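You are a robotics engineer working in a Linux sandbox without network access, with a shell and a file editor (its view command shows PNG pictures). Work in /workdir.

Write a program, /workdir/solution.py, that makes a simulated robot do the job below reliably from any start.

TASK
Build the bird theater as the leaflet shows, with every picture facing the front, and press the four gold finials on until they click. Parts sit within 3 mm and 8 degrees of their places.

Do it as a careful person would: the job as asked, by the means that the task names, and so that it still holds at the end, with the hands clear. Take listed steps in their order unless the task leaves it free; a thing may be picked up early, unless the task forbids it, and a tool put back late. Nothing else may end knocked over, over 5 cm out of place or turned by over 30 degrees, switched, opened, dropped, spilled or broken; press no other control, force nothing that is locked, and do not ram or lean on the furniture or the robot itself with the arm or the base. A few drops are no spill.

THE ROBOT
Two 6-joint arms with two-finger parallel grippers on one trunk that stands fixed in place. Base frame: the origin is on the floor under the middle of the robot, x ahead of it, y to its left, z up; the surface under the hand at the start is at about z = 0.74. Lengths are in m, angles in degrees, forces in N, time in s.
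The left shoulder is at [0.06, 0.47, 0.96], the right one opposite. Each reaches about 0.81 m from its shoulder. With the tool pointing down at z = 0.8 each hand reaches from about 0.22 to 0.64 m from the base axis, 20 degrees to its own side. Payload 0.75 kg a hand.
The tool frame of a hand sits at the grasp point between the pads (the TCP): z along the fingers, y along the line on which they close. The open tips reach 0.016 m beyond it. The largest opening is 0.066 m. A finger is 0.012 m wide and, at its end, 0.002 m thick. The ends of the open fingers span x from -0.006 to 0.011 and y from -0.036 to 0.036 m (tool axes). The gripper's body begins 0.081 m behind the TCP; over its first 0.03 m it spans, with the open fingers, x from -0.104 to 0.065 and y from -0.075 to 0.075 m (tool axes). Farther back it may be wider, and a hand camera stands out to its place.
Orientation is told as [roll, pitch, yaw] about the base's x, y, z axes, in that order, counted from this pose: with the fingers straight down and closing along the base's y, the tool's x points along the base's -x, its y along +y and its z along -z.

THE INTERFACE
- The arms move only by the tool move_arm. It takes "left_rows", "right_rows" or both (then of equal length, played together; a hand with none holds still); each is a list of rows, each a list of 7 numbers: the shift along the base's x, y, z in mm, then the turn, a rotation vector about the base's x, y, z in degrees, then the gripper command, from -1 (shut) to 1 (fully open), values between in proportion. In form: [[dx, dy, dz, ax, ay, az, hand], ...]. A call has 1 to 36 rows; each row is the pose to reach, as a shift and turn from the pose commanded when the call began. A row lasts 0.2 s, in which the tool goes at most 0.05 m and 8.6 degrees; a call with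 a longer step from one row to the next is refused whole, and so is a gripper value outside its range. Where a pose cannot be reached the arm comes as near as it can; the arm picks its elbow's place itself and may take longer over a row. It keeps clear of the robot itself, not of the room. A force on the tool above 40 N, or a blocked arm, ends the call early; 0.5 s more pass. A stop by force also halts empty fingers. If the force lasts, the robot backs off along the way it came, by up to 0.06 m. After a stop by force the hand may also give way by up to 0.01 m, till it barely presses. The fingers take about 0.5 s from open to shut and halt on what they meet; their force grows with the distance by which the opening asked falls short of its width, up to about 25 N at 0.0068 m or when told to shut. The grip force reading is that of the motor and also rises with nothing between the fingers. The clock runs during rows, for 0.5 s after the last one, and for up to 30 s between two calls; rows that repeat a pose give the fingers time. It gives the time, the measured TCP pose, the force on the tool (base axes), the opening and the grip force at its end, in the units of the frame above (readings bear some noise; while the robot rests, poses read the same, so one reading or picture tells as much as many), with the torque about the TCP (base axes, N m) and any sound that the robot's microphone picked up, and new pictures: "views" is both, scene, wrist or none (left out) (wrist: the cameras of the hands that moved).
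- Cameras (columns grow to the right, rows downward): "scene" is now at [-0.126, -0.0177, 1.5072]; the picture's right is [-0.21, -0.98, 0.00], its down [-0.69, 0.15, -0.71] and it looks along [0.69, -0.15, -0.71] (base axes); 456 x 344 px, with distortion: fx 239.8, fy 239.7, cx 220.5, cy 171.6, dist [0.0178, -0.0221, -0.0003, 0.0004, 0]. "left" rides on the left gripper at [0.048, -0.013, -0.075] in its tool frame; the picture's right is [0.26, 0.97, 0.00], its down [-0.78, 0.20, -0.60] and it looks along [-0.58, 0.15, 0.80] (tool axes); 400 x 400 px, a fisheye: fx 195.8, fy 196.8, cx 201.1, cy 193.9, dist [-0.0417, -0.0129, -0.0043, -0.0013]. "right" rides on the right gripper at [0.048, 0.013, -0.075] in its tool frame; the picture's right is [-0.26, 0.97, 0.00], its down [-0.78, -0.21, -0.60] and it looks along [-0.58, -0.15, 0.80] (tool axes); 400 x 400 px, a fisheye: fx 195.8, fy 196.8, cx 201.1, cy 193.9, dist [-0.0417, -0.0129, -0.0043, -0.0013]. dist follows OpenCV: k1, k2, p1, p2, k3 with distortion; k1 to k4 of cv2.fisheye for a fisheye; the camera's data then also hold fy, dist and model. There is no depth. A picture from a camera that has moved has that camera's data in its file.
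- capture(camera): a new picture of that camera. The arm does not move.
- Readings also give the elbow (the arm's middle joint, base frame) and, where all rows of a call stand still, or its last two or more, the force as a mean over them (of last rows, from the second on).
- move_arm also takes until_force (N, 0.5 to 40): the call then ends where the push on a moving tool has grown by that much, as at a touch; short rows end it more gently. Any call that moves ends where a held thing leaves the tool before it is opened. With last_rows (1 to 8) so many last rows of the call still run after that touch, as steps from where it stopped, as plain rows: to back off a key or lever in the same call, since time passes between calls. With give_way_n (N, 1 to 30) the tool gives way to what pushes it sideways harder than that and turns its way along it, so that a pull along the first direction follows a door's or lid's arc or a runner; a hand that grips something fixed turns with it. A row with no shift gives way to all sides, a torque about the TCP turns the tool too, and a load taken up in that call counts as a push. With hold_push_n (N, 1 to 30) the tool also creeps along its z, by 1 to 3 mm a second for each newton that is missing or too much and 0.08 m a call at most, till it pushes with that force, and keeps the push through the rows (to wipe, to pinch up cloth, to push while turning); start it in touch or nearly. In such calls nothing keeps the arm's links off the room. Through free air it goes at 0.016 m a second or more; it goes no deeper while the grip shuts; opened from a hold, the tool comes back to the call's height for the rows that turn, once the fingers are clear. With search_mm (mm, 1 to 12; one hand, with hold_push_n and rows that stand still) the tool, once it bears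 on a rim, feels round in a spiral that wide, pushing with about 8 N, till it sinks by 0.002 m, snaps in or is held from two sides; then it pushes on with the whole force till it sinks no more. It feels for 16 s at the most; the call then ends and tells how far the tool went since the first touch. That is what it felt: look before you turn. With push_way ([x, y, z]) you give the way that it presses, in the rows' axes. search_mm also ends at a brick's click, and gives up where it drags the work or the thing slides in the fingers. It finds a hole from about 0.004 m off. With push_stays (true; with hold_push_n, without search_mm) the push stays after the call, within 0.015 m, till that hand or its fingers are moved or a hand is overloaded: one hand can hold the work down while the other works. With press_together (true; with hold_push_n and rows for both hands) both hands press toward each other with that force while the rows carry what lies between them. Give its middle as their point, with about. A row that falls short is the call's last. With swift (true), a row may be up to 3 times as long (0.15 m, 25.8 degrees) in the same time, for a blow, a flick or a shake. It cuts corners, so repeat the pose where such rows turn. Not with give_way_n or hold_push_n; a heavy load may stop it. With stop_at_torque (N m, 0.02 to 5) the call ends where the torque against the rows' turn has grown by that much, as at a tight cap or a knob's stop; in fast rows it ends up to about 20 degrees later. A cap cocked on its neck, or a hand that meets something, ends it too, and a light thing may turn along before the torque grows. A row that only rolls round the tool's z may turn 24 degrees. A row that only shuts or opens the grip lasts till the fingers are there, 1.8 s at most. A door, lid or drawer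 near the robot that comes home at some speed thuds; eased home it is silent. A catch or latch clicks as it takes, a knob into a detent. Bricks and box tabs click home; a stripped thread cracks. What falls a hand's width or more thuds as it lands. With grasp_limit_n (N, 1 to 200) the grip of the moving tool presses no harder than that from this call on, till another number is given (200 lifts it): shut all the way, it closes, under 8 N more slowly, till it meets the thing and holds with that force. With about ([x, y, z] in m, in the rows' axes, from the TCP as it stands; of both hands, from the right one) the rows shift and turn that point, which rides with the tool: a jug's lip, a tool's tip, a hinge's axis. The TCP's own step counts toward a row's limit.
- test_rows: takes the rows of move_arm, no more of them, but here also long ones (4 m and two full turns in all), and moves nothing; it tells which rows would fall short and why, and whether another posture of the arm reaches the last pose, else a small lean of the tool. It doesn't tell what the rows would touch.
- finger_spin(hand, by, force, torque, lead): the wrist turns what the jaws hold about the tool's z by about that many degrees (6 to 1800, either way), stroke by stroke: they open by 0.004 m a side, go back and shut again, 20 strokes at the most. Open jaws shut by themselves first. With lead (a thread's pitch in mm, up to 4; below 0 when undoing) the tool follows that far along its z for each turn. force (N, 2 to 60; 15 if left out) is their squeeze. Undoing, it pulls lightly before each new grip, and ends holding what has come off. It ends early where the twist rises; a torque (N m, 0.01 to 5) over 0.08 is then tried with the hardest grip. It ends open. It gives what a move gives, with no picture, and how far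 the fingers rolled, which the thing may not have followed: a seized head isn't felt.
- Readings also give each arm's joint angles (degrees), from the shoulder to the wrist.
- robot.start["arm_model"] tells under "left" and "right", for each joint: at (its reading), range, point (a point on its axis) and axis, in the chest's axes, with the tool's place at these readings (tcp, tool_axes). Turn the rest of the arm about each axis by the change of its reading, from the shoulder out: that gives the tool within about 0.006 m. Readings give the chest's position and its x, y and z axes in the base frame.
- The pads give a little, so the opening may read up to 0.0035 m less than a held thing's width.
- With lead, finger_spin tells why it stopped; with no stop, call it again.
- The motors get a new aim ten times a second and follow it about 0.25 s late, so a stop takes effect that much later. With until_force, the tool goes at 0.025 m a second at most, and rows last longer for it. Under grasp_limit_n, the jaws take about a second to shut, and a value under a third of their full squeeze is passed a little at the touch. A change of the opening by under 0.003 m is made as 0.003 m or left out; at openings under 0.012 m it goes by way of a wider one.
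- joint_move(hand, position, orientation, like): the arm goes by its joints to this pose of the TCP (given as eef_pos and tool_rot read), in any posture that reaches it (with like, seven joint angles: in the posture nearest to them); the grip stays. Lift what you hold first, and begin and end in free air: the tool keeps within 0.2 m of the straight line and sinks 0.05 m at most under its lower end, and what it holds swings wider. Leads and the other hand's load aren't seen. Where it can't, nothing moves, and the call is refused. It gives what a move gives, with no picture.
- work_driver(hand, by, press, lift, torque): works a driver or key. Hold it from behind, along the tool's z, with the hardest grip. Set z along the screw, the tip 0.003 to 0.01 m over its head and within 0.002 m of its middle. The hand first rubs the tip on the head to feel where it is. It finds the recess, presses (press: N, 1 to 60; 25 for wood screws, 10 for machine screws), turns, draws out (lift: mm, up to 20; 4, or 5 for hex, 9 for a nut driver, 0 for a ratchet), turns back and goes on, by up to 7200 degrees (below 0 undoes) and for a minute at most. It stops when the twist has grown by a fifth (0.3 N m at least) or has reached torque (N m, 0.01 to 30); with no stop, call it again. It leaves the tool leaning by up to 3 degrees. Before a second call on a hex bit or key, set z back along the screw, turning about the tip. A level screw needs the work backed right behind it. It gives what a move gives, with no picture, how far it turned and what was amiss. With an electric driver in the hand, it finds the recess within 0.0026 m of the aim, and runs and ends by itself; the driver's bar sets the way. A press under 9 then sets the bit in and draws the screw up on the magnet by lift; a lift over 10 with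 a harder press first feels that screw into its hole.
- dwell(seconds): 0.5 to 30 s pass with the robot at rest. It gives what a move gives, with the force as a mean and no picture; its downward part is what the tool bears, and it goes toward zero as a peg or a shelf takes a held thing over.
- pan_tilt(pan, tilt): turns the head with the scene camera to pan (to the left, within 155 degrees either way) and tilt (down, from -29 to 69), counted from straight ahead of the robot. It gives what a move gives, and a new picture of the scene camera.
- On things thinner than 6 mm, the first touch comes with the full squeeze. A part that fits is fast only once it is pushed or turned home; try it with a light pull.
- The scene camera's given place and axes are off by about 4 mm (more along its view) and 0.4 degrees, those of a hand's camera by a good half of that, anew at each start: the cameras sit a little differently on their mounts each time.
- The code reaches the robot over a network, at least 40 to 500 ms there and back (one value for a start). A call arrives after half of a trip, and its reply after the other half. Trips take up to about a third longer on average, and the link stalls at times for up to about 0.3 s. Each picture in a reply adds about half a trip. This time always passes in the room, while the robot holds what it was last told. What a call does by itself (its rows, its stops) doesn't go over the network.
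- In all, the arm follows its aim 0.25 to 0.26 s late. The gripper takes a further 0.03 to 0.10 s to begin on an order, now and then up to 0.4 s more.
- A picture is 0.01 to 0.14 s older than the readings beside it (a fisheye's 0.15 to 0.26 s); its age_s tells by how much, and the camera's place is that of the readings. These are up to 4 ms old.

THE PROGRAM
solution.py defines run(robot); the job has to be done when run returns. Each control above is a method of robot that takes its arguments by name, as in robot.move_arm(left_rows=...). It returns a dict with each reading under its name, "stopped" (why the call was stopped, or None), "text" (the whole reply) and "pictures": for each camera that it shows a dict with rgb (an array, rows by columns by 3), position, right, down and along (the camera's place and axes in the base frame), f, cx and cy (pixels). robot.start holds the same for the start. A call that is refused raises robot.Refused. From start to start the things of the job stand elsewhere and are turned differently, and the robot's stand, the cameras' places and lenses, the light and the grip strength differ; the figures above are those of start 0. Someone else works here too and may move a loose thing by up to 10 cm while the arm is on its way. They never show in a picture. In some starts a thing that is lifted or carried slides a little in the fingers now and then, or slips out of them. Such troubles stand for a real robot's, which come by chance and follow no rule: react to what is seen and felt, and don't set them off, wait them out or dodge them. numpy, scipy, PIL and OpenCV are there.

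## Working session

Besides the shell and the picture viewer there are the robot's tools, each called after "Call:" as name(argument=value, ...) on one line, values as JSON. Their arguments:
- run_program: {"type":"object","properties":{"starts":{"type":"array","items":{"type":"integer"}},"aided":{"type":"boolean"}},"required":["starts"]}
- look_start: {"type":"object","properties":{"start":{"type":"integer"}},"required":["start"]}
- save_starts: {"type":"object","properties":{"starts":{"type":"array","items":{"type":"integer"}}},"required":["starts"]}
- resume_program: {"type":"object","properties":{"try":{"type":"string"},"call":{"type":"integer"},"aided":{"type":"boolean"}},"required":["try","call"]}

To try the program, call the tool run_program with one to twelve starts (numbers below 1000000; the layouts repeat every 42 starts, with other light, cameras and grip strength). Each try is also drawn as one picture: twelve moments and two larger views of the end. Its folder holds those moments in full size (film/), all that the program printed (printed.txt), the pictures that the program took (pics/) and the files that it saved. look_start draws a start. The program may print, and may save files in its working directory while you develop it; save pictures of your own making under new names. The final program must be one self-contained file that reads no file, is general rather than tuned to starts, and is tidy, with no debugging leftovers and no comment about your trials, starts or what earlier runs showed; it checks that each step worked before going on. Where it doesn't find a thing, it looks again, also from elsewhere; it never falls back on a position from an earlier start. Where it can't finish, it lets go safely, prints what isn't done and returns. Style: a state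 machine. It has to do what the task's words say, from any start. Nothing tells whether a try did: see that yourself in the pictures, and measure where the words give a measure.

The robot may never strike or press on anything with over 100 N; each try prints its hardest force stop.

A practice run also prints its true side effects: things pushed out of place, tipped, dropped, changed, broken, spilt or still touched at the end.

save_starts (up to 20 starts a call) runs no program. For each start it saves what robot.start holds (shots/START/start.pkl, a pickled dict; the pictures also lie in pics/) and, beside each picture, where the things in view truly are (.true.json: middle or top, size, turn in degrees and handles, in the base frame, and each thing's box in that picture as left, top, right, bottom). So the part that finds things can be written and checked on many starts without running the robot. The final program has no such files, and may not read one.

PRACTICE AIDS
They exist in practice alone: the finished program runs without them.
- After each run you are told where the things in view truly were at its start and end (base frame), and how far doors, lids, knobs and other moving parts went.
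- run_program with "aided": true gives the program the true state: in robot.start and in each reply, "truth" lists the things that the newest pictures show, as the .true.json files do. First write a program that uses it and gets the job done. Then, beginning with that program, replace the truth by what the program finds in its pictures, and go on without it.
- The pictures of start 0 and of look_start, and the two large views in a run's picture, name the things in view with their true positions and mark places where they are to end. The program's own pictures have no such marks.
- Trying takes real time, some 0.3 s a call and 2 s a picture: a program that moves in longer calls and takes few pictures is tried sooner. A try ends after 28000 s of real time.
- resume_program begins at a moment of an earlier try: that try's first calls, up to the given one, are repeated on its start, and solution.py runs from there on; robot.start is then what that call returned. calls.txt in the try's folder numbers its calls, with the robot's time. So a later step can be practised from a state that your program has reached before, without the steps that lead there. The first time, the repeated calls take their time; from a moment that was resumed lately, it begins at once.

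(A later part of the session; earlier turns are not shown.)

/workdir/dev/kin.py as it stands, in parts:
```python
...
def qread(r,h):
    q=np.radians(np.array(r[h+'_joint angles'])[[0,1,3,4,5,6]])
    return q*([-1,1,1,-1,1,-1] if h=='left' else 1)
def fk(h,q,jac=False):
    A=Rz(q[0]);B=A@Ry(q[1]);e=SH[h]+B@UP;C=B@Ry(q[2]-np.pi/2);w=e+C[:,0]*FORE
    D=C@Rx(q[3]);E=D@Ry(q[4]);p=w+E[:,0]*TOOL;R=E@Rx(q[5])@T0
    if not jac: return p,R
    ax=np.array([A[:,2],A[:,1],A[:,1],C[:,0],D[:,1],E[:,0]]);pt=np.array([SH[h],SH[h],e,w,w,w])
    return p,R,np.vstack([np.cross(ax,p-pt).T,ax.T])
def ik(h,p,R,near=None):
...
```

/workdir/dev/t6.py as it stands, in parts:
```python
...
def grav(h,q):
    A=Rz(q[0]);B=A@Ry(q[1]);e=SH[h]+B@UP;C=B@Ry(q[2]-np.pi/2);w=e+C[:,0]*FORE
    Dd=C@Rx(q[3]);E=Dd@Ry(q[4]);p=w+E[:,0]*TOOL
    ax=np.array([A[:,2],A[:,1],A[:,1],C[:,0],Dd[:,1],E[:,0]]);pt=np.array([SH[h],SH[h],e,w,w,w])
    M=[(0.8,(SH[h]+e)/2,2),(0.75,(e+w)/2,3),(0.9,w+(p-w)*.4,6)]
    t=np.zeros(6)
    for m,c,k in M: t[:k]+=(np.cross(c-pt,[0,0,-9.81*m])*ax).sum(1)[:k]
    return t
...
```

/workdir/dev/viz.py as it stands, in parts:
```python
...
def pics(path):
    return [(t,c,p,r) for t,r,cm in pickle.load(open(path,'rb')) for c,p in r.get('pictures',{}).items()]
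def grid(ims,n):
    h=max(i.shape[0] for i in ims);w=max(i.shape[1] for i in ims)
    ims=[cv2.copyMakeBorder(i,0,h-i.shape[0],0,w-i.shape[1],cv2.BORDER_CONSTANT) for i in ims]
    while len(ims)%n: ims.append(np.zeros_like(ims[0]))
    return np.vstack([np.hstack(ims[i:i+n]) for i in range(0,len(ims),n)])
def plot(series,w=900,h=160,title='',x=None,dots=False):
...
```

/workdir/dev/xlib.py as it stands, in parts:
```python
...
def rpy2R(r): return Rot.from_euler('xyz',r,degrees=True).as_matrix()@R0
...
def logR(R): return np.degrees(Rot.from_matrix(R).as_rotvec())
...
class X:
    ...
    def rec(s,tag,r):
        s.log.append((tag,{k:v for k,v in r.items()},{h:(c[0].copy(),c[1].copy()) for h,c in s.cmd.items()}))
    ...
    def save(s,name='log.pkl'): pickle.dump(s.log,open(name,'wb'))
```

View /workdir/start0/pics/000_scene.png

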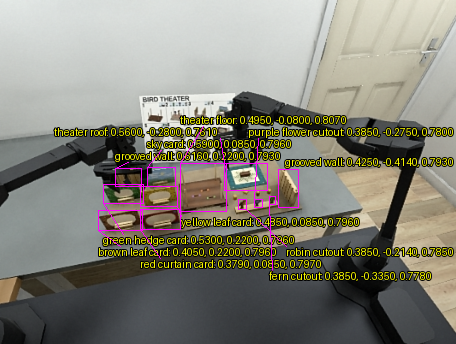

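```bash
cd /workdir/dev && cat t1.py t2.py t5.py t6.py t7.py e3.py e4.py; ls ../w ../runs ../runs/*/ | head -150
```

```text
from viz import *
from vis import *
import time
P=pics('../runs/006_start22/log.pkl')
F=np.array([0.395,-0.08,0])
def rect(p,Tc,o,ux,uy,W,H,res):
    u,v=np.meshgrid((np.arange(int(W/res))+.5)*res-W/2,(np.arange(int(H/res))+.5)*res-H/2)
    X=(np.array(o)+u[...,None]*np.array(ux)+v[...,None]*np.array(uy))/1000+F
    m=Lens(p).project(apply(inv(Tc),X)).astype(np.float32)
    return cv2.remap(p['rgb'][...,::-1].copy(),m[...,0],m[...,1],cv2.INTER_CUBIC)
def ruled(im,W,H,res,step,o=(0,0),sg=(1,1)):
    im=im.copy()
    for a in np.arange(np.ceil((o[0]-W/2)/step)*step,o[0]+W/2,step):
        x=int(round((sg[0]*(a-o[0])+W/2)/res-.5)); im[::4,min(x,im.shape[1]-1)]=(255,255,0); cv2.putText(im,'%g'%a,(x+1,10),0,.35,(0,0,255))
    for a in np.arange(np.ceil((o[1]-H/2)/step)*step,o[1]+H/2,step):
        y=int(round((sg[1]*(a-o[1])+H/2)/res-.5)); im[min(y,im.shape[0]-1),::4]=(255,255,0); cv2.putText(im,'%g'%a,(1,y-1),0,.35,(0,0,255))
    return im
if __name__=='__main__':
    ims=[ruled(rect(P[i][2],cam_pose(P[i][2]),(0,0,765),(0,-1,0),(-1,0,0),220,190,0.4),220,190,0.4,20,(0,0),(-1,-1)) for i in (1,2,6,7)]
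    cv2.imwrite('../w/a.png',grid(ims,2))
from t1 import *
from kit0 import *
import sys
def fit(p,Tc,B,stages,skip=(0,)):
    L=Lens(p); rgb=p['rgb'].astype(np.float32); valid=valid_mask(L,rgb); T0=Tc.copy()
    for search,blur,over in stages:
        E=Edges(L,rgb,valid,render(L,Tc,list(B.values()),over),search,blur)
        W=apply(Tc,E.X)
        for spread in np.geomspace(search*.6,max(.6,search/8),7):
            X=apply(inv(Tc),W); d,w=E.choose(((L.project(X)-E.uv)*E.n).sum(1),spread)
            w=w*E.power*~np.isin(E.body,skip)
            g=jac(L,X,E.n); J=-np.hstack([g,np.cross(X,g)])
            Pi=np.diag(1/np.array([.01]*3+[.05]*3)**2); w=w/(spread*3)**2
            Tc=Tc@expT(np.linalg.solve(J.T@(J*w[:,None])+Pi,J.T@(w*d)-Pi@logT(inv(T0)@Tc)))
    return Tc,E,d,w*(spread*3)**2
def overlay(p,Tc,B,k=2,crop=(70,400,30,370),E=None):
    L=Lens(p); m,near,own=render(L,Tc,list(B.values()),2)
    big=cv2.resize(p['rgb'][...,::-1].copy(),None,fx=k,fy=k,interpolation=cv2.INTER_CUBIC)
    E=Edges(L,p['rgb'].astype(np.float32),np.ones(near.shape,bool),(m,near,own),2,0.5,gap=2)
    for q in E.uv: 
        x,y=((q+.5)*k-.5).round().astype(int); big[min(y,big.shape[0]-1),min(x,big.shape[1]-1)]=(255,0,255)
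    return big[::-1,::-1][crop[0]*k:crop[1]*k,crop[2]*k:crop[3]*k].copy()
if __name__=='__main__':
    B=scene(F); out=[]
    for i,(t,c,p,r) in enumerate(P):
        t0=time.time(); T0=cam_pose(p)
        Tc,E,d,w=fit(p,T0,B,[(24,2,1),(14,1.5,1),(7,1,1),(4,.6,2)])
        print(i,t,c,'dp',((Tc-T0)[:3,3]*1000).round(1),'dr',np.degrees(Rot.from_matrix(Tc[:3,:3]@T0[:3,:3].T).as_rotvec()).round(2),len(w),round(w.sum()/E.power.sum(),2),round(time.time()-t0,2))
        out.append(Tc)
    pickle.dump(out,open('../w/tc6.pkl','wb'))
    cv2.imwrite('../w/a.png',grid([overlay(P[i][2],out[i],B) for i in (4,20,29,34)],2))
from t1 import *
from kit1 import *
TC=pickle.load(open('../w/tc6.pkl','rb')); G=dict(G0)
free=[k for k in G if k not in ('by','ct')]
LS=[Lens(P[0][2]),Lens(P[-1][2])]
extra=[('wallR',0),('wallR',1),('wallL',0),('wallL',1),('red',4),('floor',0),('floor',1),('sky',2),('green',2),('yellow',2),('brown',2),('red',2)];ex=np.zeros(len(extra))
def build(G,ex):
    B=scene(F,G)
    for (n,k),v in zip(extra,ex): B[n]=(B[n][0],B[n][1]@expT(np.eye(6)[k]*v*(.001 if k<3 else .01)))
    return [([s],T) for S,T in B.values() for s in S]
for it in range(4):
    B=build(G,ex); W0=[apply(T,S[0].raw) for S,T in B]; A=[]
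    n=len(free)+len(extra)
    for j in range(n):
        G2=dict(G);e2=ex.copy()
        if j<len(free): G2[free[j]]+=.1
        else: e2[j-len(free)]+=.1
        A.append([np.linalg.lstsq(np.c_[w-w.mean(0),np.ones(len(w))],(apply(T,S[0].raw)-w)/.1,rcond=None)[0] for w,(S,T) in zip(W0,build(G2,e2))])
    A=np.array(A); mid=np.array([w.mean(0) for w in W0]); H=np.eye(n)/3**2; b=np.zeros(n); keep=[];sc=[]
    for i,(t,c,p,r) in enumerate(P):
        L=LS[c=='left']; rgb=p['rgb'].astype(np.float32); Tc=TC[i]
        E=Edges(L,rgb,valid_mask(L,rgb),render(L,Tc,B,2),6 if it<2 else 4,.6)
        d,w=E.choose(np.zeros(len(E.n)),[2,1.5,1,.8][it]); w=w*E.power*(E.body>0); sc.append(w.sum()/E.power.sum())
        g=jac(L,E.X,E.n); J=-np.hstack([g,np.cross(E.X,g)])
        Xw=np.c_[apply(Tc,E.X)-mid[E.body],np.ones(len(d))]
        Jp=np.einsum('nk,jnkc,nc->nj',Xw,A[:,E.body],g@Tc[:3,:3].T)
        Hc=np.linalg.inv(J.T@(J*w[:,None])); X=J.T@(Jp*w[:,None]); bc=J.T@(w*d)
        H+=Jp.T@(Jp*w[:,None])-X.T@Hc@X; b+=Jp.T@(w*d)-X.T@Hc@bc; keep.append((Hc,X,bc))
    dx=np.linalg.solve(H,b)
    for j,k in enumerate(free): G[k]+=dx[j]
    ex+=dx[len(free):]
    for i,(Hc,X,bc) in enumerate(keep): TC[i]=TC[i]@expT(Hc@(bc-X@dx))
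    print(it,np.mean(sc),np.abs(dx).max())
print({k:round(float(v),2) for k,v in G.items()});print(extra,ex.round(2))
pickle.dump(TC,open('../w/tc6.pkl','wb'))
from t1 import *
from kin import *
from xlib import rpy2R
from scipy.optimize import least_squares
TC=pickle.load(open('../w/tc6.pkl','rb'))
def grav(h,q):
    A=Rz(q[0]);B=A@Ry(q[1]);e=SH[h]+B@UP;C=B@Ry(q[2]-np.pi/2);w=e+C[:,0]*FORE
    Dd=C@Rx(q[3]);E=Dd@Ry(q[4]);p=w+E[:,0]*TOOL
    ax=np.array([A[:,2],A[:,1],A[:,1],C[:,0],Dd[:,1],E[:,0]]);pt=np.array([SH[h],SH[h],e,w,w,w])
    M=[(0.8,(SH[h]+e)/2,2),(0.75,(e+w)/2,3),(0.9,w+(p-w)*.4,6)]
    t=np.zeros(6)
    for m,c,k in M: t[:k]+=(np.cross(c-pt,[0,0,-9.81*m])*ax).sum(1)[:k]
    return t
def data(P,TC,h):
    D=[]
    for i,(t,c,p,r) in enumerate(P):
        if c!=h or TC[i] is None: continue
        Th=pose(rpy2R(r[h+'_tool_rot']),r[h+'_eef_pos']); q=ik(h,Th[:3,3],Th[:3,:3],qread(r,h))
        D.append((q,inv(Th)@cam_pose(p),TC[i],grav(h,q)))
    return D
def study(D,h,show=True):
    for name,mask in [('off+mount',[1]*12+[0]*12),('+sag',[1]*18+[0]*6),('+sag+base',[1]*24)]:
        mask=np.array(mask);sd=np.r_[[.05]*6,[.003]*3,[.005]*3,[.02]*6,[.003]*3,[.005]*3]
        def res(x):
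            x=x*mask*sd;o=[]
            for q,M,Tc,g in D:
                p,R=fk(h,q+x[:6]+x[12:18]*g); e=logT(inv(Tc)@expT(x[18:])@pose(R,p)@M@expT(x[6:12])); o.append(np.r_[e[:3]*1000,np.degrees(e[3:])*4])
            return np.array(o)
        s=least_squares(lambda x:np.r_[res(x).ravel()/.5,x],np.zeros(24)); x=s.x*mask*sd; R=res(s.x)
        print(h,name,'rms mm',R[:,:3].std(0).round(2),'deg',(R[:,3:].std(0)/4).round(2))
        print('   off',np.degrees(x[:6]).round(2),'mount',(x[6:9]*1000).round(1),np.degrees(x[9:12]).round(2),'sag',np.degrees(x[12:18]).round(2),'base',(x[18:21]*1000).round(1),np.degrees(x[21:]).round(2))
if __name__=='__main__':
  for h in ('right','left'):
    D=data(P,TC,h); print(np.mean([d[1] for d in D],0).round(4)); study(D,h)
from viz import *
from vis import *
from xlib import rpy2R
import glob
P=pics(sorted(glob.glob('../runs/*_start15/log.pkl'))[-1])
from t1 import ruled
ims=[]
for i,ax in [(7,0),(9,1),(10,1),(13,0)]:
    t,c,p,r=P[i]; Th=pose(rpy2R(r['right_tool_rot']),r['right_eef_pos']); W,H,res=260,260,.4
    u,v=np.meshgrid((np.arange(int(W/res))+.5)*res-W/2,(np.arange(int(H/res))+.5)*res-H/2)
    X=np.zeros(u.shape+(3,));X[...,ax]=u;X[...,2]=v-100
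    m=Lens(p).project(apply(inv(cam_pose(p))@Th,X/1000)).astype(np.float32)
    im=cv2.remap((255*(p['rgb'][...,::-1]/255.)**.55).astype(np.uint8),m[...,0],m[...,1],cv2.INTER_CUBIC)
    ims.append(ruled(im,W,H,res,20,(0,-100)))
cv2.imwrite('../w/a.png',grid(ims,2))
def run(robot):
    import builtins,io
    sys.stdout=open('out.txt','w')
    x=X(robot)
    F=np.array([t['centre'] for t in robot.start['truth'] if t['name']=='theater floor'][0]);F[2]=0
    h='right'
    x.go('left',[0.3,0.35,1.0])
    rng=np.random.default_rng(0)
    for p0,R0_ in [([0.4,-0.15,0.98],[0,0,90]),([0.5,-0.05,0.95],[0,-45,90])]:
        x.go(h,p0,rpy2R(R0_),tag='home')
        q0=ik(h,np.array(p0),rpy2R(R0_))
        for a in [3,-3,2,-2,1,-1,0.5,-0.5,0,2,2.2,2.4,2.6,2.5,2.3,2.0,1.5,1.0,0.5,0,-0.2,-0.4]:
            x.go(h,*fk(h,q0+np.radians(a)*np.array([1,-.5,1,1,1,1])),tag='step')
        for i in range(4):
            r=robot.dwell(seconds=2);x.last=r;x.rec('dwell',r)
        for i in range(25):
            x.go(h,*fk(h,q0+np.radians(rng.uniform(-2,2,6))),tag='rand')
    x.go(h,F+[-0.11,0,0.95],rpy2R([0,0,0]),g=-1)
    x.go(h,F+[-0.095,0,0.80],g=-1)
    x.go(h,F+[-0.095,0,0.772],g=-1,views='both',tag='push')
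    for dx in (-0.08,-0.07,-0.065,-0.06,-0.055,-0.05,-0.045):
        x.go(h,F+[dx,0,0.772],g=-1,step=0.005,views='wrist',tag='push')
    x.go(h,F+[-0.095,0,0.772],g=-1)
    x.go(h,F+[-0.095,0,0.9],g=-1,views='both')
    x.save()
def run(robot):
    sys.stdout=open('out.txt','w')
    x=X(robot)
    h='right'
    x.go('left',[0.3,0.35,1.0])
    p0=np.array([0.42,-0.1,0.92]);R=rpy2R([0,-30,90])
    x.go(h,p0+[0,0,0.03],R,tag='home')
    x.go(h,p0,R,tag='home')
    for i in range(10): x.go(h,p0,R,tag='zero')
    for ax in (0,1,2):
        d=np.eye(3)[ax]*0.001*(-1 if ax==2 else 1)
        for i in list(range(1,25))+list(range(23,-1,-1)):
            x.go(h,p0+d*i*(1 if ax==2 else 0.5),R,tag='ax%d'%ax)
    for k in range(6):
        x.go(h,p0+[0,0,0.04],R,tag='up')
        x.go(h,p0,R,tag='down',step=0.01,hold=3)
    x.save()
../runs:
004_start1
005_start0
006_start22
007_start21
008_start21
009_start21
010_start15

../runs/004_start1/:
pics

../runs/005_start0/:
calls.txt
film
film.png
log.pkl
pics
printed.txt
solution.py

../runs/006_start22/:
calls.txt
film
film.png
log.pkl
pics
printed.txt
solution.py

../runs/007_start21/:
calls.txt
film
film.png
out.txt
pics
printed.txt
solution.py

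../runs/008_start21/:
calls.txt
film
film.png
log.pkl
out.txt
pics
printed.txt
solution.py

../runs/009_start21/:
calls.txt
film
film.png
log.pkl
out.txt
pics
printed.txt
solution.py

../runs/010_start15/:
calls.txt
film
film.png
log.pkl
out.txt
pics
printed.txt
solution.py

../w:
a.png
b.png
lay.py
m.png
s0_left.png
s0_right.png
s0_scene.png
tc6.pkl
```

```bash
cd /workdir/dev && cat > /tmp/v.py <<'E'
import sys; sys.path.insert(0,'/workdir/dev')
from viz import *
P=pics('/workdir/runs/006_start22/log.pkl')
print([(i,t,c) for i,(t,c,p,r) in enumerate(P)])
ims=[P[i][2]['rgb'][::-1,::-1,::-1].copy() for i in (1,4,8,12,14,16,20,29,34)]
cv2.imwrite('/workdir/w/a.png',grid(ims,3))
E
python3 /tmp/v.py; ls ../pics ../shots/0 ../shots/0/pics; cat ../shots/0/pics/000_scene.true.json | head -60
```

```text
[(0, 'floor', 'right'), (1, 'floor', 'right'), (2, 'floor', 'right'), (3, 'floor', 'right'), (4, 'floor', 'right'), (5, 'floor', 'right'), (6, 'floor', 'right'), (7, 'floor', 'right'), (8, 'floor', 'right'), (9, 'roof', 'right'), (10, 'roof', 'right'), (11, 'fin', 'right'), (12, 'cut', 'right'), (13, 'cut', 'right'), (14, 'cut', 'right'), (15, 'cut', 'right'), (16, 'cut', 'right'), (17, 'wall', 'right'), (18, 'wall', 'right'), (19, 'wall', 'right'), (20, 'wall', 'right'), (21, 'wall', 'right'), (22, 'card', 'left'), (23, 'card', 'left'), (24, 'card', 'left'), (25, 'card', 'left'), (26, 'card', 'left'), (27, 'card', 'left'), (28, 'card', 'left'), (29, 'card', 'left'), (30, 'card', 'left'), (31, 'card', 'left'), (32, 'card', 'left'), (33, 'card', 'left'), (34, 'card', 'left')]
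../pics:

../shots/0:
pics
start.pkl

../shots/0/pics:
000_left.json
000_left.png
000_left.true.json
000_right.json
000_right.png
000_right.true.json
000_scene.json
000_scene.png
000_scene.true.json
{"time_s": 0.0, "things": [{"name": "grooved wall", "centre": [0.616, 0.22, 0.793], "size": [0.016, 0.126, 0.086], "yaw": -180.0, "tilt": 0, "foot_top_z": [0.75, 0.836], "box": [115, 168, 141, 186]}, {"name": "grooved wall", "centre": [0.425, -0.414, 0.793], "size": [0.016, 0.126, 0.086], "yaw": 90.0, "tilt": 0, "foot_top_z": [0.75, 0.836], "box": [278, 169, 298, 207]}, {"name": "sky card", "centre": [0.59, 0.085, 0.796], "size": [0.124, 0.002, 0.085], "yaw": -90.0, "tilt": 0, "foot_top_z": [0.754, 0.839], "box": [147, 167, 175, 186]}, {"name": "green hedge card", "centre": [0.53, 0.22, 0.796], "size": [0.124, 0.002, 0.085], "yaw": -90.0, "tilt": 0, "foot_top_z": [0.754, 0.839], "box": [103, 184, 143, 203]}, {"name": "yellow leaf card", "centre": [0.485, 0.085, 0.796], "size": [0.124, 0.002, 0.085], "yaw": -90.0, "tilt": 0, "foot_top_z": [0.754, 0.839], "box": [140, 186, 177, 206]}, {"name": "brown leaf card", "centre": [0.405, 0.22, 0.796], "size": [0.124, 0.002, 0.085], "yaw": -90.0, "tilt": 0, "foot_top_z": [0.754, 0.839], "box": [98, 210, 142, 230]}, {"name": "red curtain card", "centre": [0.379, 0.085, 0.797], "size": [0.124, 0.002, 0.085], "yaw": -90.0, "tilt": 2, "foot_top_z": [0.754, 0.839], "box": [140, 209, 180, 229]}, {"name": "robin cutout", "centre": [0.385, -0.214, 0.785], "size": [0.03, 0.003, 0.062], "yaw": -90.0, "tilt": 0, "foot_top_z": [0.754, 0.816], "box": [238, 199, 246, 209]}, {"name": "purple flower cutout", "centre": [0.385, -0.275, 0.78], "size": [0.028, 0.003, 0.052], "yaw": -90.0, "tilt": 0, "foot_top_z": [0.754, 0.806], "box": [254, 199, 262, 207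]}, {"name": "fern cutout", "centre": [0.385, -0.335, 0.778], "size": [0.02, 0.003, 0.049], "yaw": -90.0, "tilt": 0, "foot_top_z": [0.754, 0.803], "box": [269, 196, 275, 204]}, {"name": "theater roof", "centre": [0.56, -0.28, 0.761], "size": [0.16, 0.132, 0.022], "yaw": -90.0, "tilt": 0, "foot_top_z": [0.75, 0.772], "box": [224, 163, 267, 190]}, {"name": "gold finial", "centre": [0.447, -0.205, 0.761], "size": [0.017, 0.017, 0.022], "yaw": -90.0, "tilt": 0, "foot_top_z": [0.75, 0.772]}, {"name": "gold finial", "centre": [0.467, -0.253, 0.758], "size": [0.017, 0.017, 0.022], "yaw": -131.0, "tilt": 88, "foot_top_z": [0.749, 0.767]}, {"name": "gold finial", "centre": [0.447, -0.301, 0.761], "size": [0.017, 0.017, 0.022], "yaw": -90.0, "tilt": 0, "foot_top_z": [0.75, 0.772]}, {"name": "gold finial", "centre": [0.447, -0.349, 0.761], "size": [0.017, 0.017, 0.022], "yaw": -90.0, "tilt": 0, "foot_top_z": [0.75, 0.772]}, {"name": "theater floor", "centre": [0.495, -0.08, 0.807], "size": [0.164, 0.136, 0.115], "yaw": -90.0, "tilt": 0, "foot_top_z": [0.75, 0.865], "box": [180, 163, 226, 211]}]}
```

View /workdir/w/a.png

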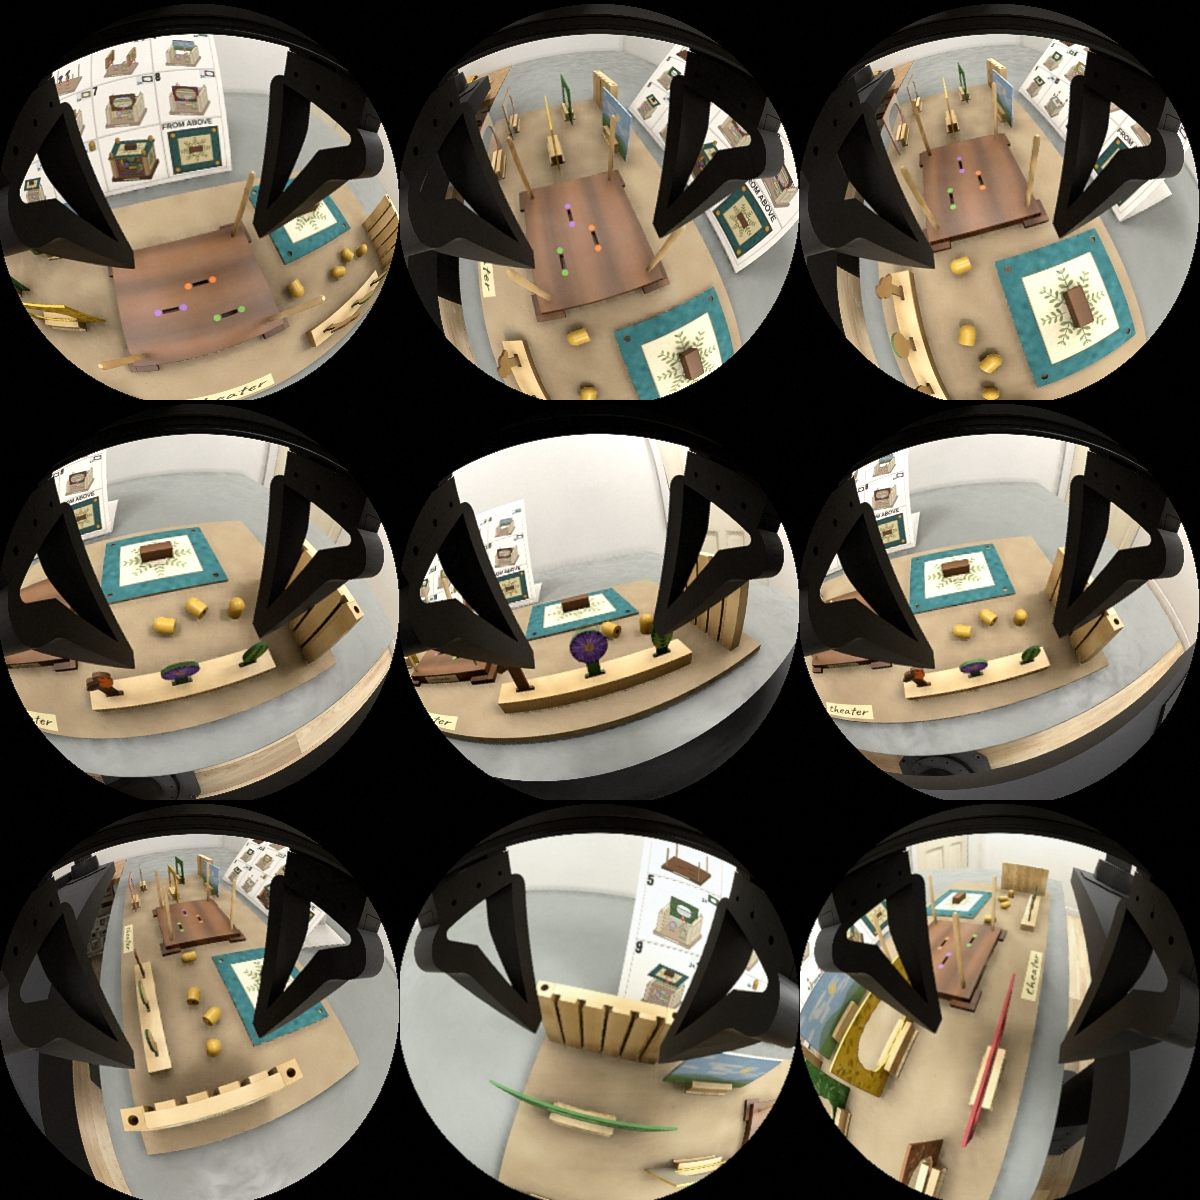

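```bash
cd /workdir/dev && cat > /tmp/f.py <<'E'
import sys; sys.path.insert(0,'/workdir/dev')
from viz import *; from kin import *; from xlib import *
L=pickle.load(open('/workdir/runs/009_start21/log.pkl','rb'))
print(L[3][1]['text']); print({k:v for k,v in L[3][1].items() if k not in('text','pictures','truth')})
h='right';U=[];Q=[];J=[]
for t,r,c in L[1:]:
    q0=qread(r,h); q=ik(h,np.array(r[h+'_eef_pos']),rpy2R(r[h+'_tool_rot']),q0); u=ik(h,*c[h],q0)
    U.append(u);Q.append(q);J.append(q0)
U,Q,J=np.degrees([U,Q,J])
print((Q-J).mean(0),(Q-J).std(0))
cv2.imwrite('/workdir/w/a.png',np.vstack([plot([U[2:156,j]-(U[2,j]-Q[2,j]),Q[2:156,j],J[2:156,j]],w=1300,h=190,title='q%d'%(j+1),dots=True) for j in range(6)]))
P=pics('/workdir/runs/006_start22/log.pkl'); print({k:v for k,v in P[0][2].items() if k!='rgb'})
E
python3 /tmp/f.py
```

```text
t: 7.3
left_eef_pos: [0.2987, 0.3499, 1.0018]
left_tool_rot: [0.2, 1.0, -0.1]
left_ft_force: [4.3, -2.9, 0.6]
left_mean force: [4.02, -2.37, 0.85]
left_moment: [0.09, 0.11, 0.03]
left_opening: 0.066
left_finger_force: 0.0
left_joint angles: [26.5, -15.4, 0.0, 117.7, 0.3, 78.8, 26.3]
left_elbow: [0.04, 0.4801, 1.2651]
right_eef_pos: [0.4178, -0.1004, 0.9257]
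right_tool_rot: [1.1, -30.4, 90.0]
right_ft_force: [1.8, 1.7, 3.5]
right_mean force: [1.34, 1.23, 2.97]
right_moment: [-0.06, 0.11, 0.1]
right_opening: 0.066
right_finger_force: 0.1
right_joint angles: [36.6, 23.3, 0.0, 89.1, 31.3, 53.7, -69.5]
right_elbow: [0.1989, -0.3669, 1.2121]
right joints allow a turn about the tool's z of: [240.0, -100.0]
chest position: [0.0001, 0.0001, 0.96]
chest axes: [[1.0, 0.0, 0.0], [0.0, 1.0, 0.0], [0.0, 0.0, 1.0]]
head pan, tilt: [-12.0, 52.4]
{'stopped': None, 't': 7.3, 'left_eef_pos': [0.2987, 0.3499, 1.0018], 'left_tool_rot': [0.2, 1.0, -0.1], 'left_ft_force': [4.3, -2.9, 0.6], 'left_mean force': [4.02, -2.37, 0.85], 'left_moment': [0.09, 0.11, 0.03], 'left_opening': 0.066, 'left_finger_force': 0.0, 'left_joint angles': [26.5, -15.4, 0.0, 117.7, 0.3, 78.8, 26.3], 'left_elbow': [0.04, 0.4801, 1.2651], 'right_eef_pos': [0.4178, -0.1004, 0.9257], 'right_tool_rot': [1.1, -30.4, 90.0], 'right_ft_force': [1.8, 1.7, 3.5], 'right_mean force': [1.34, 1.23, 2.97], 'right_moment': [-0.06, 0.11, 0.1], 'right_opening': 0.066, 'right_finger_force': 0.1, 'right_joint angles': [36.6, 23.3, 0.0, 89.1, 31.3, 53.7, -69.5], 'right_elbow': [0.1989, -0.3669, 1.2121], "right joints allow a turn about the tool's z of": [240.0, -100.0], 'chest position': [0.0001, 0.0001, 0.96], 'chest axes': [[1.0, 0.0, 0.0], [0.0, 1.0, 0.0], [0.0, 0.0, 1.0]], 'head pan, tilt': [-12.0, 52.4]}
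[-0.0036  0.0134  0.0002  0.0593 -0.0198 -0.0128] [0.0307 0.0411 0.0497 0.0522 0.0553 0.0581]
{'position': array([ 0.3478, -0.0698,  1.0242]), 'right': array([ 0.259 ,  0.9659, -0.0046]), 'down': array([ 0.7766, -0.2055,  0.5956]), 'along': array([ 0.5742, -0.1578, -0.8033]), 'f': 195.8, 'cx': 201.1, 'cy': 193.9, 'fy': 196.8, 'dist': array([-0.0417, -0.0129, -0.0043, -0.0013]), 'model': 'fisheye', 'age_s': 0.185}
```

View /workdir/w/a.png

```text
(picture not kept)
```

```bash
cd /workdir
cat > dev/e6.py <<'E'
def run(robot):
    sys.stdout=open('out.txt','w')
    x=X(robot); out=[]
    def both(T,n=None,hold=3):
        rows={}
        D={h:(T[h][0]-x.cmd[h][0],logR(T[h][1]@x.cmd[h][1].T)) for h in T}
        n=int(max([1]+[max(np.ceil(np.linalg.norm(d)/.04),np.ceil(np.linalg.norm(a)/8)) for d,a in D.values()]))
        for h,(d,a) in D.items():
            rows[h+'_rows']=[[float(v) for v in list(d*1000*min(i/n,1))+list(a*min(i/n,1))+[1]] for i in range(1,n+1+hold)]
            x.cmd[h]=[T[h][0].copy(),T[h][1].copy()]
        r=robot.move_arm(**rows); x.last=r; return r
    x.rec('start',{k:v for k,v in robot.start.items() if k!='pictures'})
    for p,e in [((.35,.3,1.0),(0,0,0)),((.25,.35,.95),(0,0,0)),((.45,.2,.95),(0,0,0)),((.45,.2,.95),(0,0,-90)),((.45,.13,.95),(0,-30,-90)),((.55,.3,.95),(0,-30,0)),((.55,.2,.95),(0,-45,-30)),((.3,.2,1.0),(0,-60,-30)),((.3,.4,1.1),(0,0,0))]:
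        Q={}
        for h,s in (('left',1),('right',-1)):
            Q[h]=ik(h,np.array(p)*[1,s,1],rpy2R(np.array(e)*[s,1,s]))
        r=both({h:fk(h,Q[h]) for h in Q}); x.rec('home',r)
        for a in (2.5,-2.5,2.5,-2.5,2.5):
            r=both({h:fk(h,Q[h]+np.radians(a)*np.array([.5,-1,1,1,1,1])) for h in Q}); x.rec('a%g'%a,r)
        r=robot.dwell(seconds=3); x.rec('dwell',r)
    x.save()
E
cat dev/xlib.py dev/kin.py dev/e6.py > solution.py
```

```text
(no output)
```

Call:
run_program(starts=[21,22], aided=true)

```text
start 21: the program ran to its end; ended at 126 s after 63 calls; force stops 0; side effects: none; picture: runs/011_start21/film.png
truly, at the start (base frame, m): grooved wall middle [0.516, 0.17, 0.793], turned -180.0 degrees; grooved wall middle [0.325, -0.464, 0.793], turned 90.0 degrees; sky card middle [0.49, 0.035, 0.796], turned -90.0 degrees; green hedge card middle [0.43, 0.17, 0.796], turned -90.0 degrees; yellow leaf card middle [0.385, 0.035, 0.796], turned -90.0 degrees; brown leaf card middle [0.305, 0.17, 0.796], turned -90.0 degrees; red curtain card middle [0.279, 0.035, 0.797], turned -90.0 degrees; robin cutout middle [0.285, -0.264, 0.785], turned -90.0 degrees; purple flower cutout middle [0.285, -0.325, 0.78], turned -90.0 degrees; fern cutout middle [0.285, -0.385, 0.778], turned -90.0 degrees; theater roof middle [0.46, -0.33, 0.761], turned -90.0 degrees; gold finial middle [0.347, -0.255, 0.761], turned -90.0 degrees; gold finial middle [0.347, -0.303, 0.761], turned -90.0 degrees; gold finial middle [0.347, -0.351, 0.761], turned -90.0 degrees; gold finial middle [0.347, -0.399, 0.761], turned -90.0 degrees; theater floor middle [0.395, -0.13, 0.807], turned -90.0 degrees
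truly, at the end (base frame, m): grooved wall middle [0.516, 0.17, 0.793], turned -180.0 degrees; grooved wall middle [0.325, -0.464, 0.793], turned 90.0 degrees; sky card middle [0.49, 0.035, 0.796], turned -90.0 degrees; green hedge card middle [0.43, 0.17, 0.796], turned -90.0 degrees; yellow leaf card middle [0.385, 0.035, 0.796], turned -90.0 degrees; brown leaf card middle [0.305, 0.17, 0.796], turned -90.0 degrees; red curtain card middle [0.279, 0.035, 0.797], turned -90.0 degrees; robin cutout middle [0.285, -0.264, 0.785], turned -90.0 degrees; purple flower cutout middle [0.285, -0.325, 0.78], turned -90.0 degrees; fern cutout middle [0.285, -0.385, 0.778], turned -90.0 degrees; theater roof middle [0.46, -0.33, 0.761], turned -90.0 degrees; gold finial middle [0.347, -0.255, 0.761], turned -90.0 degrees; gold finial middle [0.347, -0.303, 0.761], turned -90.0 degrees; gold finial middle [0.347, -0.351, 0.761], turned -90.0 degrees; gold finial middle [0.347, -0.399, 0.761], turned -90.0 degrees; theater floor middle [0.395, -0.13, 0.807], turned -90.0 degrees

start 22: the program ran to its end; ended at 135 s after 63 calls; force stops 0; side effects: none; picture: runs/011_start22/film.png
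truly, at the start (base frame, m): grooved wall middle [0.516, 0.22, 0.793], turned -180.0 degrees; grooved wall middle [0.325, -0.414, 0.793], turned 90.0 degrees; sky card middle [0.49, 0.085, 0.796], turned -90.0 degrees; green hedge card middle [0.43, 0.22, 0.796], turned -90.0 degrees; yellow leaf card middle [0.385, 0.085, 0.796], turned -90.0 degrees; brown leaf card middle [0.305, 0.22, 0.796], turned -90.0 degrees; red curtain card middle [0.279, 0.085, 0.797], turned -90.0 degrees; robin cutout middle [0.285, -0.214, 0.785], turned -90.0 degrees; purple flower cutout middle [0.285, -0.275, 0.78], turned -90.0 degrees; fern cutout middle [0.285, -0.335, 0.778], turned -90.0 degrees; theater roof middle [0.46, -0.28, 0.761], turned -90.0 degrees; gold finial middle [0.357, -0.196, 0.758], turned 8.0 degrees; gold finial middle [0.346, -0.271, 0.758], turned -113.0 degrees; gold finial middle [0.36, -0.308, 0.758], turned -145.0 degrees; gold finial middle [0.347, -0.349, 0.761], turned -90.0 degrees; theater floor middle [0.395, -0.08, 0.807], turned -90.0 degrees
truly, at the end (base frame, m): grooved wall middle [0.516, 0.22, 0.793], turned -180.0 degrees; grooved wall middle [0.325, -0.414, 0.793], turned 90.0 degrees; sky card middle [0.49, 0.085, 0.796], turned -90.0 degrees; green hedge card middle [0.43, 0.22, 0.796], turned -90.0 degrees; yellow leaf card middle [0.385, 0.085, 0.796], turned -90.0 degrees; brown leaf card middle [0.305, 0.22, 0.796], turned -90.0 degrees; red curtain card middle [0.279, 0.085, 0.797], turned -90.0 degrees; robin cutout middle [0.285, -0.214, 0.785], turned -90.0 degrees; purple flower cutout middle [0.285, -0.275, 0.78], turned -90.0 degrees; fern cutout middle [0.285, -0.335, 0.778], turned -90.0 degrees; theater roof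 middle [0.46, -0.28, 0.761], turned -90.0 degrees; gold finial middle [0.357, -0.196, 0.758], turned 8.0 degrees; gold finial middle [0.346, -0.271, 0.758], turned -113.0 degrees; gold finial middle [0.36, -0.308, 0.758], turned -145.0 degrees; gold finial middle [0.347, -0.349, 0.761], turned -90.0 degrees
```

```bash
cd /workdir/dev && cat > /tmp/f.py <<'E'
import sys; sys.path.insert(0,'/workdir/dev')
from viz import *; from kin import *; from xlib import *
from t6 import grav
for st in (21,22):
  L=pickle.load(open('/workdir/runs/011_start%d/log.pkl'%st,'rb'))[1:]
  for h in ('left','right'):
    print(st,h)
    for k in range(0,len(L),7):
        E=[]
        for t,r,c in L[k:k+7]:
            q0=qread(r,h); q=ik(h,np.array(r[h+'_eef_pos']),rpy2R(r[h+'_tool_rot']),q0); u=ik(h,*c[h],q0); E.append(np.degrees(u-q))
        E=np.array(E); s=np.array([1,-1,1,1,1,1]); up=E[[3,5]].mean(0); dn=E[[2,4]].mean(0)
        print(' g',grav(h,q)[1:5].round(1),'mid',((up+dn)/2).round(2),'half',(s*(up-dn)/2).round(2),'creep',(E[6]-E[5])[:3].round(2))
E
python3 /tmp/f.py
```

```text
21 left
 g [ 4.3  3.6 -0.  -0. ] mid [-0.46  0.35  0.14  0.57 -0.51 -0.54] half [ 0.07  0.95  0.57  0.16  0.15 -0.  ] creep [-0.01  0.11 -0.11]
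 g [ 2.   3.5 -0.  -0. ] mid [-0.53  1.36  0.34  0.59 -1.29 -0.6 ] half [-0.04  0.45  0.4   0.29  0.05 -0.21] creep [ 0.02  0.06 -0.13]
 g [ 7.1  3.6 -0.  -0. ] mid [-0.12 -0.05 -0.4   0.38 -0.04 -0.08] half [0.13 1.22 0.51 0.24 0.25 0.03] creep [-0.02  0.17 -0.24]
 g [ 7.2  3.6 -0.  -0.1] mid [-0.53 -1.19  1.55  1.3  -2.55 -0.64] half [0.16 1.06 0.33 0.09 0.24 0.06] creep [-0.02  0.07 -0.12]
 g [7.1 3.7 0.3 0.1] mid [-0.51 -1.17  1.04  0.73 -2.4  -0.11] half [0.12 1.11 0.35 0.2  0.25 0.02] creep [-0.03  0.15 -0.19]
 g [ 6.5  3.8 -0.1  0.3] mid [-0.22  0.24 -0.74  1.38  0.07 -1.36] half [ 0.22  1.11  0.64  0.03 -0.11  0.29] creep [-0.08  0.1  -0.14]
 g [6.7 3.8 0.  0.5] mid [-0.68 -0.33 -0.36  5.05 -0.61 -5.25] half [ 0.07  0.99  0.36 -0.38  0.26  0.49] creep [ 0.03  0.14 -0.21]
 g [ 2.4  3.7 -0.3 -0.2] mid [-0.89  1.25 -0.14  1.33  1.46 -2.3 ] half [-0.02  0.61  0.32 -0.2   0.45  0.19] creep [ 0.02  0.05 -0.09]
 g [ 2.5  3.7 -0.  -0. ] mid [-0.55 -0.31  1.43  0.91 -1.02 -0.44] half [0.21 0.7  0.56 0.12 0.01 0.27] creep [-0.1   0.05 -0.04]
21 right
 g [ 4.3  3.6 -0.  -0. ] mid [ 0.12  0.03 -0.01 -0.15 -0.28  0.07] half [0.22 0.88 0.56 0.19 0.17 0.23] creep [-0.05  0.11 -0.12]
 g [ 2.1  3.5 -0.  -0. ] mid [ 0.19  0.76  0.03 -0.2  -0.69  0.26] half [ 0.07  0.9   0.7   0.19  0.1  -0.06] creep [-0.05  0.12 -0.13]
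 g [ 7.2  3.6 -0.  -0. ] mid [ 0.03 -0.37 -0.59  0.01  0.3   0.07] half [0.13 1.2  0.56 0.17 0.14 0.15] creep [-0.06  0.12 -0.09]
 g [ 7.2  3.6 -0.  -0.1] mid [ 0.5  -1.12  0.61 -1.05 -1.34  0.71] half [0.16 1.18 0.48 0.21 0.22 0.06] creep [-0.05  0.11 -0.16]
 g [ 7.1  3.7 -0.3  0. ] mid [ 0.51 -1.21  0.48 -0.83 -1.66  0.62] half [ 0.06  1.27  0.56  0.34  0.34 -0.11] creep [-0.05  0.11 -0.11]
 g [6.6 3.7 0.1 0.3] mid [ 0.16 -0.49 -0.5  -0.58  0.35  0.73] half [0.19 1.08 0.39 0.22 0.38 0.06] creep [ 0.01  0.16 -0.17]
 g [ 6.7  3.8 -0.   0.5] mid [ 0.31 -0.75 -0.27 -3.13 -0.3   3.16] half [ 0.1   1.18  0.45  0.93  0.3  -0.78] creep [ 0.03  0.11 -0.07]
 g [ 2.4  3.6  0.3 -0.1] mid [ 0.45  0.34 -0.36  0.23  0.82  0.4 ] half [ 0.14  0.63  0.45 -0.17  0.21  0.37] creep [-0.19 -0.03 -0.11]
 g [ 2.6  3.7 -0.  -0. ] mid [ 0.17 -0.28  0.71 -0.4  -0.45  0.05] half [-0.02  0.63  0.45  0.09  0.21  0.12] creep [ 0.08  0.06 -0.09]
22 left
 g [ 4.3  3.6 -0.  -0. ] mid [-0.62  0.03  0.13  0.64 -0.49 -0.77] half [ 0.01  0.89  0.51  0.15  0.23 -0.02] creep [-0.    0.14 -0.1 ]
 g [ 2.1  3.5 -0.  -0. ] mid [-0.6   0.95  0.09  0.6  -0.88 -0.83] half [0.12 0.66 0.5  0.19 0.12 0.05] creep [-0.01  0.03 -0.07]
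 g [ 7.1  3.6 -0.  -0. ] mid [-0.26 -0.25 -0.57  0.66  0.24 -0.33] half [0.09 1.13 0.49 0.13 0.26 0.02] creep [-0.05  0.1  -0.11]
 g [ 7.2  3.6 -0.  -0.1] mid [-0.53 -1.34  1.18  1.08 -2.21 -0.68] half [0.09 1.17 0.5  0.24 0.17 0.26] creep [ 0.    0.11 -0.12]
 g [7.1 3.7 0.3 0.1] mid [-0.48 -1.38  1.04  0.52 -2.34 -0.11] half [0.13 1.16 0.44 0.1  0.2  0.15] creep [-0.06  0.14 -0.13]
 g [ 6.6  3.8 -0.1  0.3] mid [-0.36 -0.18 -0.61  1.27  0.26 -1.44] half [ 0.05  1.07  0.41  0.19  0.27 -0.  ] creep [-0.04  0.13 -0.14]
 g [6.7 3.8 0.  0.5] mid [-0.62 -0.46 -0.34  4.79 -0.74 -4.95] half [ 0.1   1.04  0.36 -0.89  0.14  1.04] creep [0.04 0.06 0.04]
 g [ 2.4  3.7 -0.3 -0.2] mid [-0.75  0.93 -0.14  1.38  1.5  -2.15] half [-0.1   0.52  0.49  0.41  0.6  -0.52] creep [ 0.    0.05 -0.09]
 g [ 2.5  3.7 -0.  -0. ] mid [-0.85 -0.15  0.96  0.9  -1.03 -0.64] half [0.08 0.72 0.54 0.08 0.13 0.13] creep [ 0.02  0.05 -0.1 ]
22 right
 g [ 4.3  3.6 -0.  -0. ] mid [ 0.35  0.22  0.03 -0.28 -0.14  0.47] half [0.18 0.75 0.52 0.18 0.1  0.12] creep [-0.05  0.06 -0.09]
 g [ 2.1  3.5 -0.  -0. ] mid [ 0.09  0.91  0.25 -0.09 -0.81  0.09] half [-0.06  0.51  0.52  0.42  0.03 -0.25] creep [-0.04  0.01 -0.09]
 g [ 7.1  3.6 -0.  -0. ] mid [ 0.02 -0.21 -0.55 -0.03  0.31 -0.02] half [0.1  1.01 0.61 0.29 0.06 0.01] creep [-0.02  0.12 -0.15]
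 g [ 7.2  3.6 -0.  -0.1] mid [ 0.66 -1.18  0.99 -1.31 -1.61  0.82] half [0.18 1.04 0.41 0.26 0.3  0.01] creep [-0.06  0.09 -0.15]
 g [ 7.1  3.7 -0.3  0.1] mid [ 0.56 -1.14  0.64 -0.93 -1.87  0.69] half [ 0.12  0.93  0.25  0.28  0.4  -0.02] creep [-0.05  0.16 -0.2 ]
 g [6.5 3.8 0.1 0.3] mid [ 0.22 -0.18 -0.6  -0.65  0.32  0.93] half [ 0.11  0.99  0.56  0.25  0.04 -0.04] creep [-0.02  0.14 -0.15]
 g [ 6.7  3.8 -0.   0.5] mid [ 0.37 -0.36 -0.56 -3.27 -0.08  3.27] half [ 0.19  0.95  0.42  0.45  0.15 -0.13] creep [-0.09  0.09 -0.13]
 g [ 2.4  3.7  0.3 -0.1] mid [ 0.49  0.78 -0.15 -0.7   0.74  1.46] half [ 0.04  0.59  0.47  0.27 -0.12  0.16] creep [ 0.04  0.14 -0.24]
 g [ 2.5  3.7 -0.  -0. ] mid [ 0.49 -0.08  0.86 -0.5  -0.61  0.53] half [0.13 0.64 0.61 0.17 0.06 0.09] creep [-0.02  0.06 -0.17]
```

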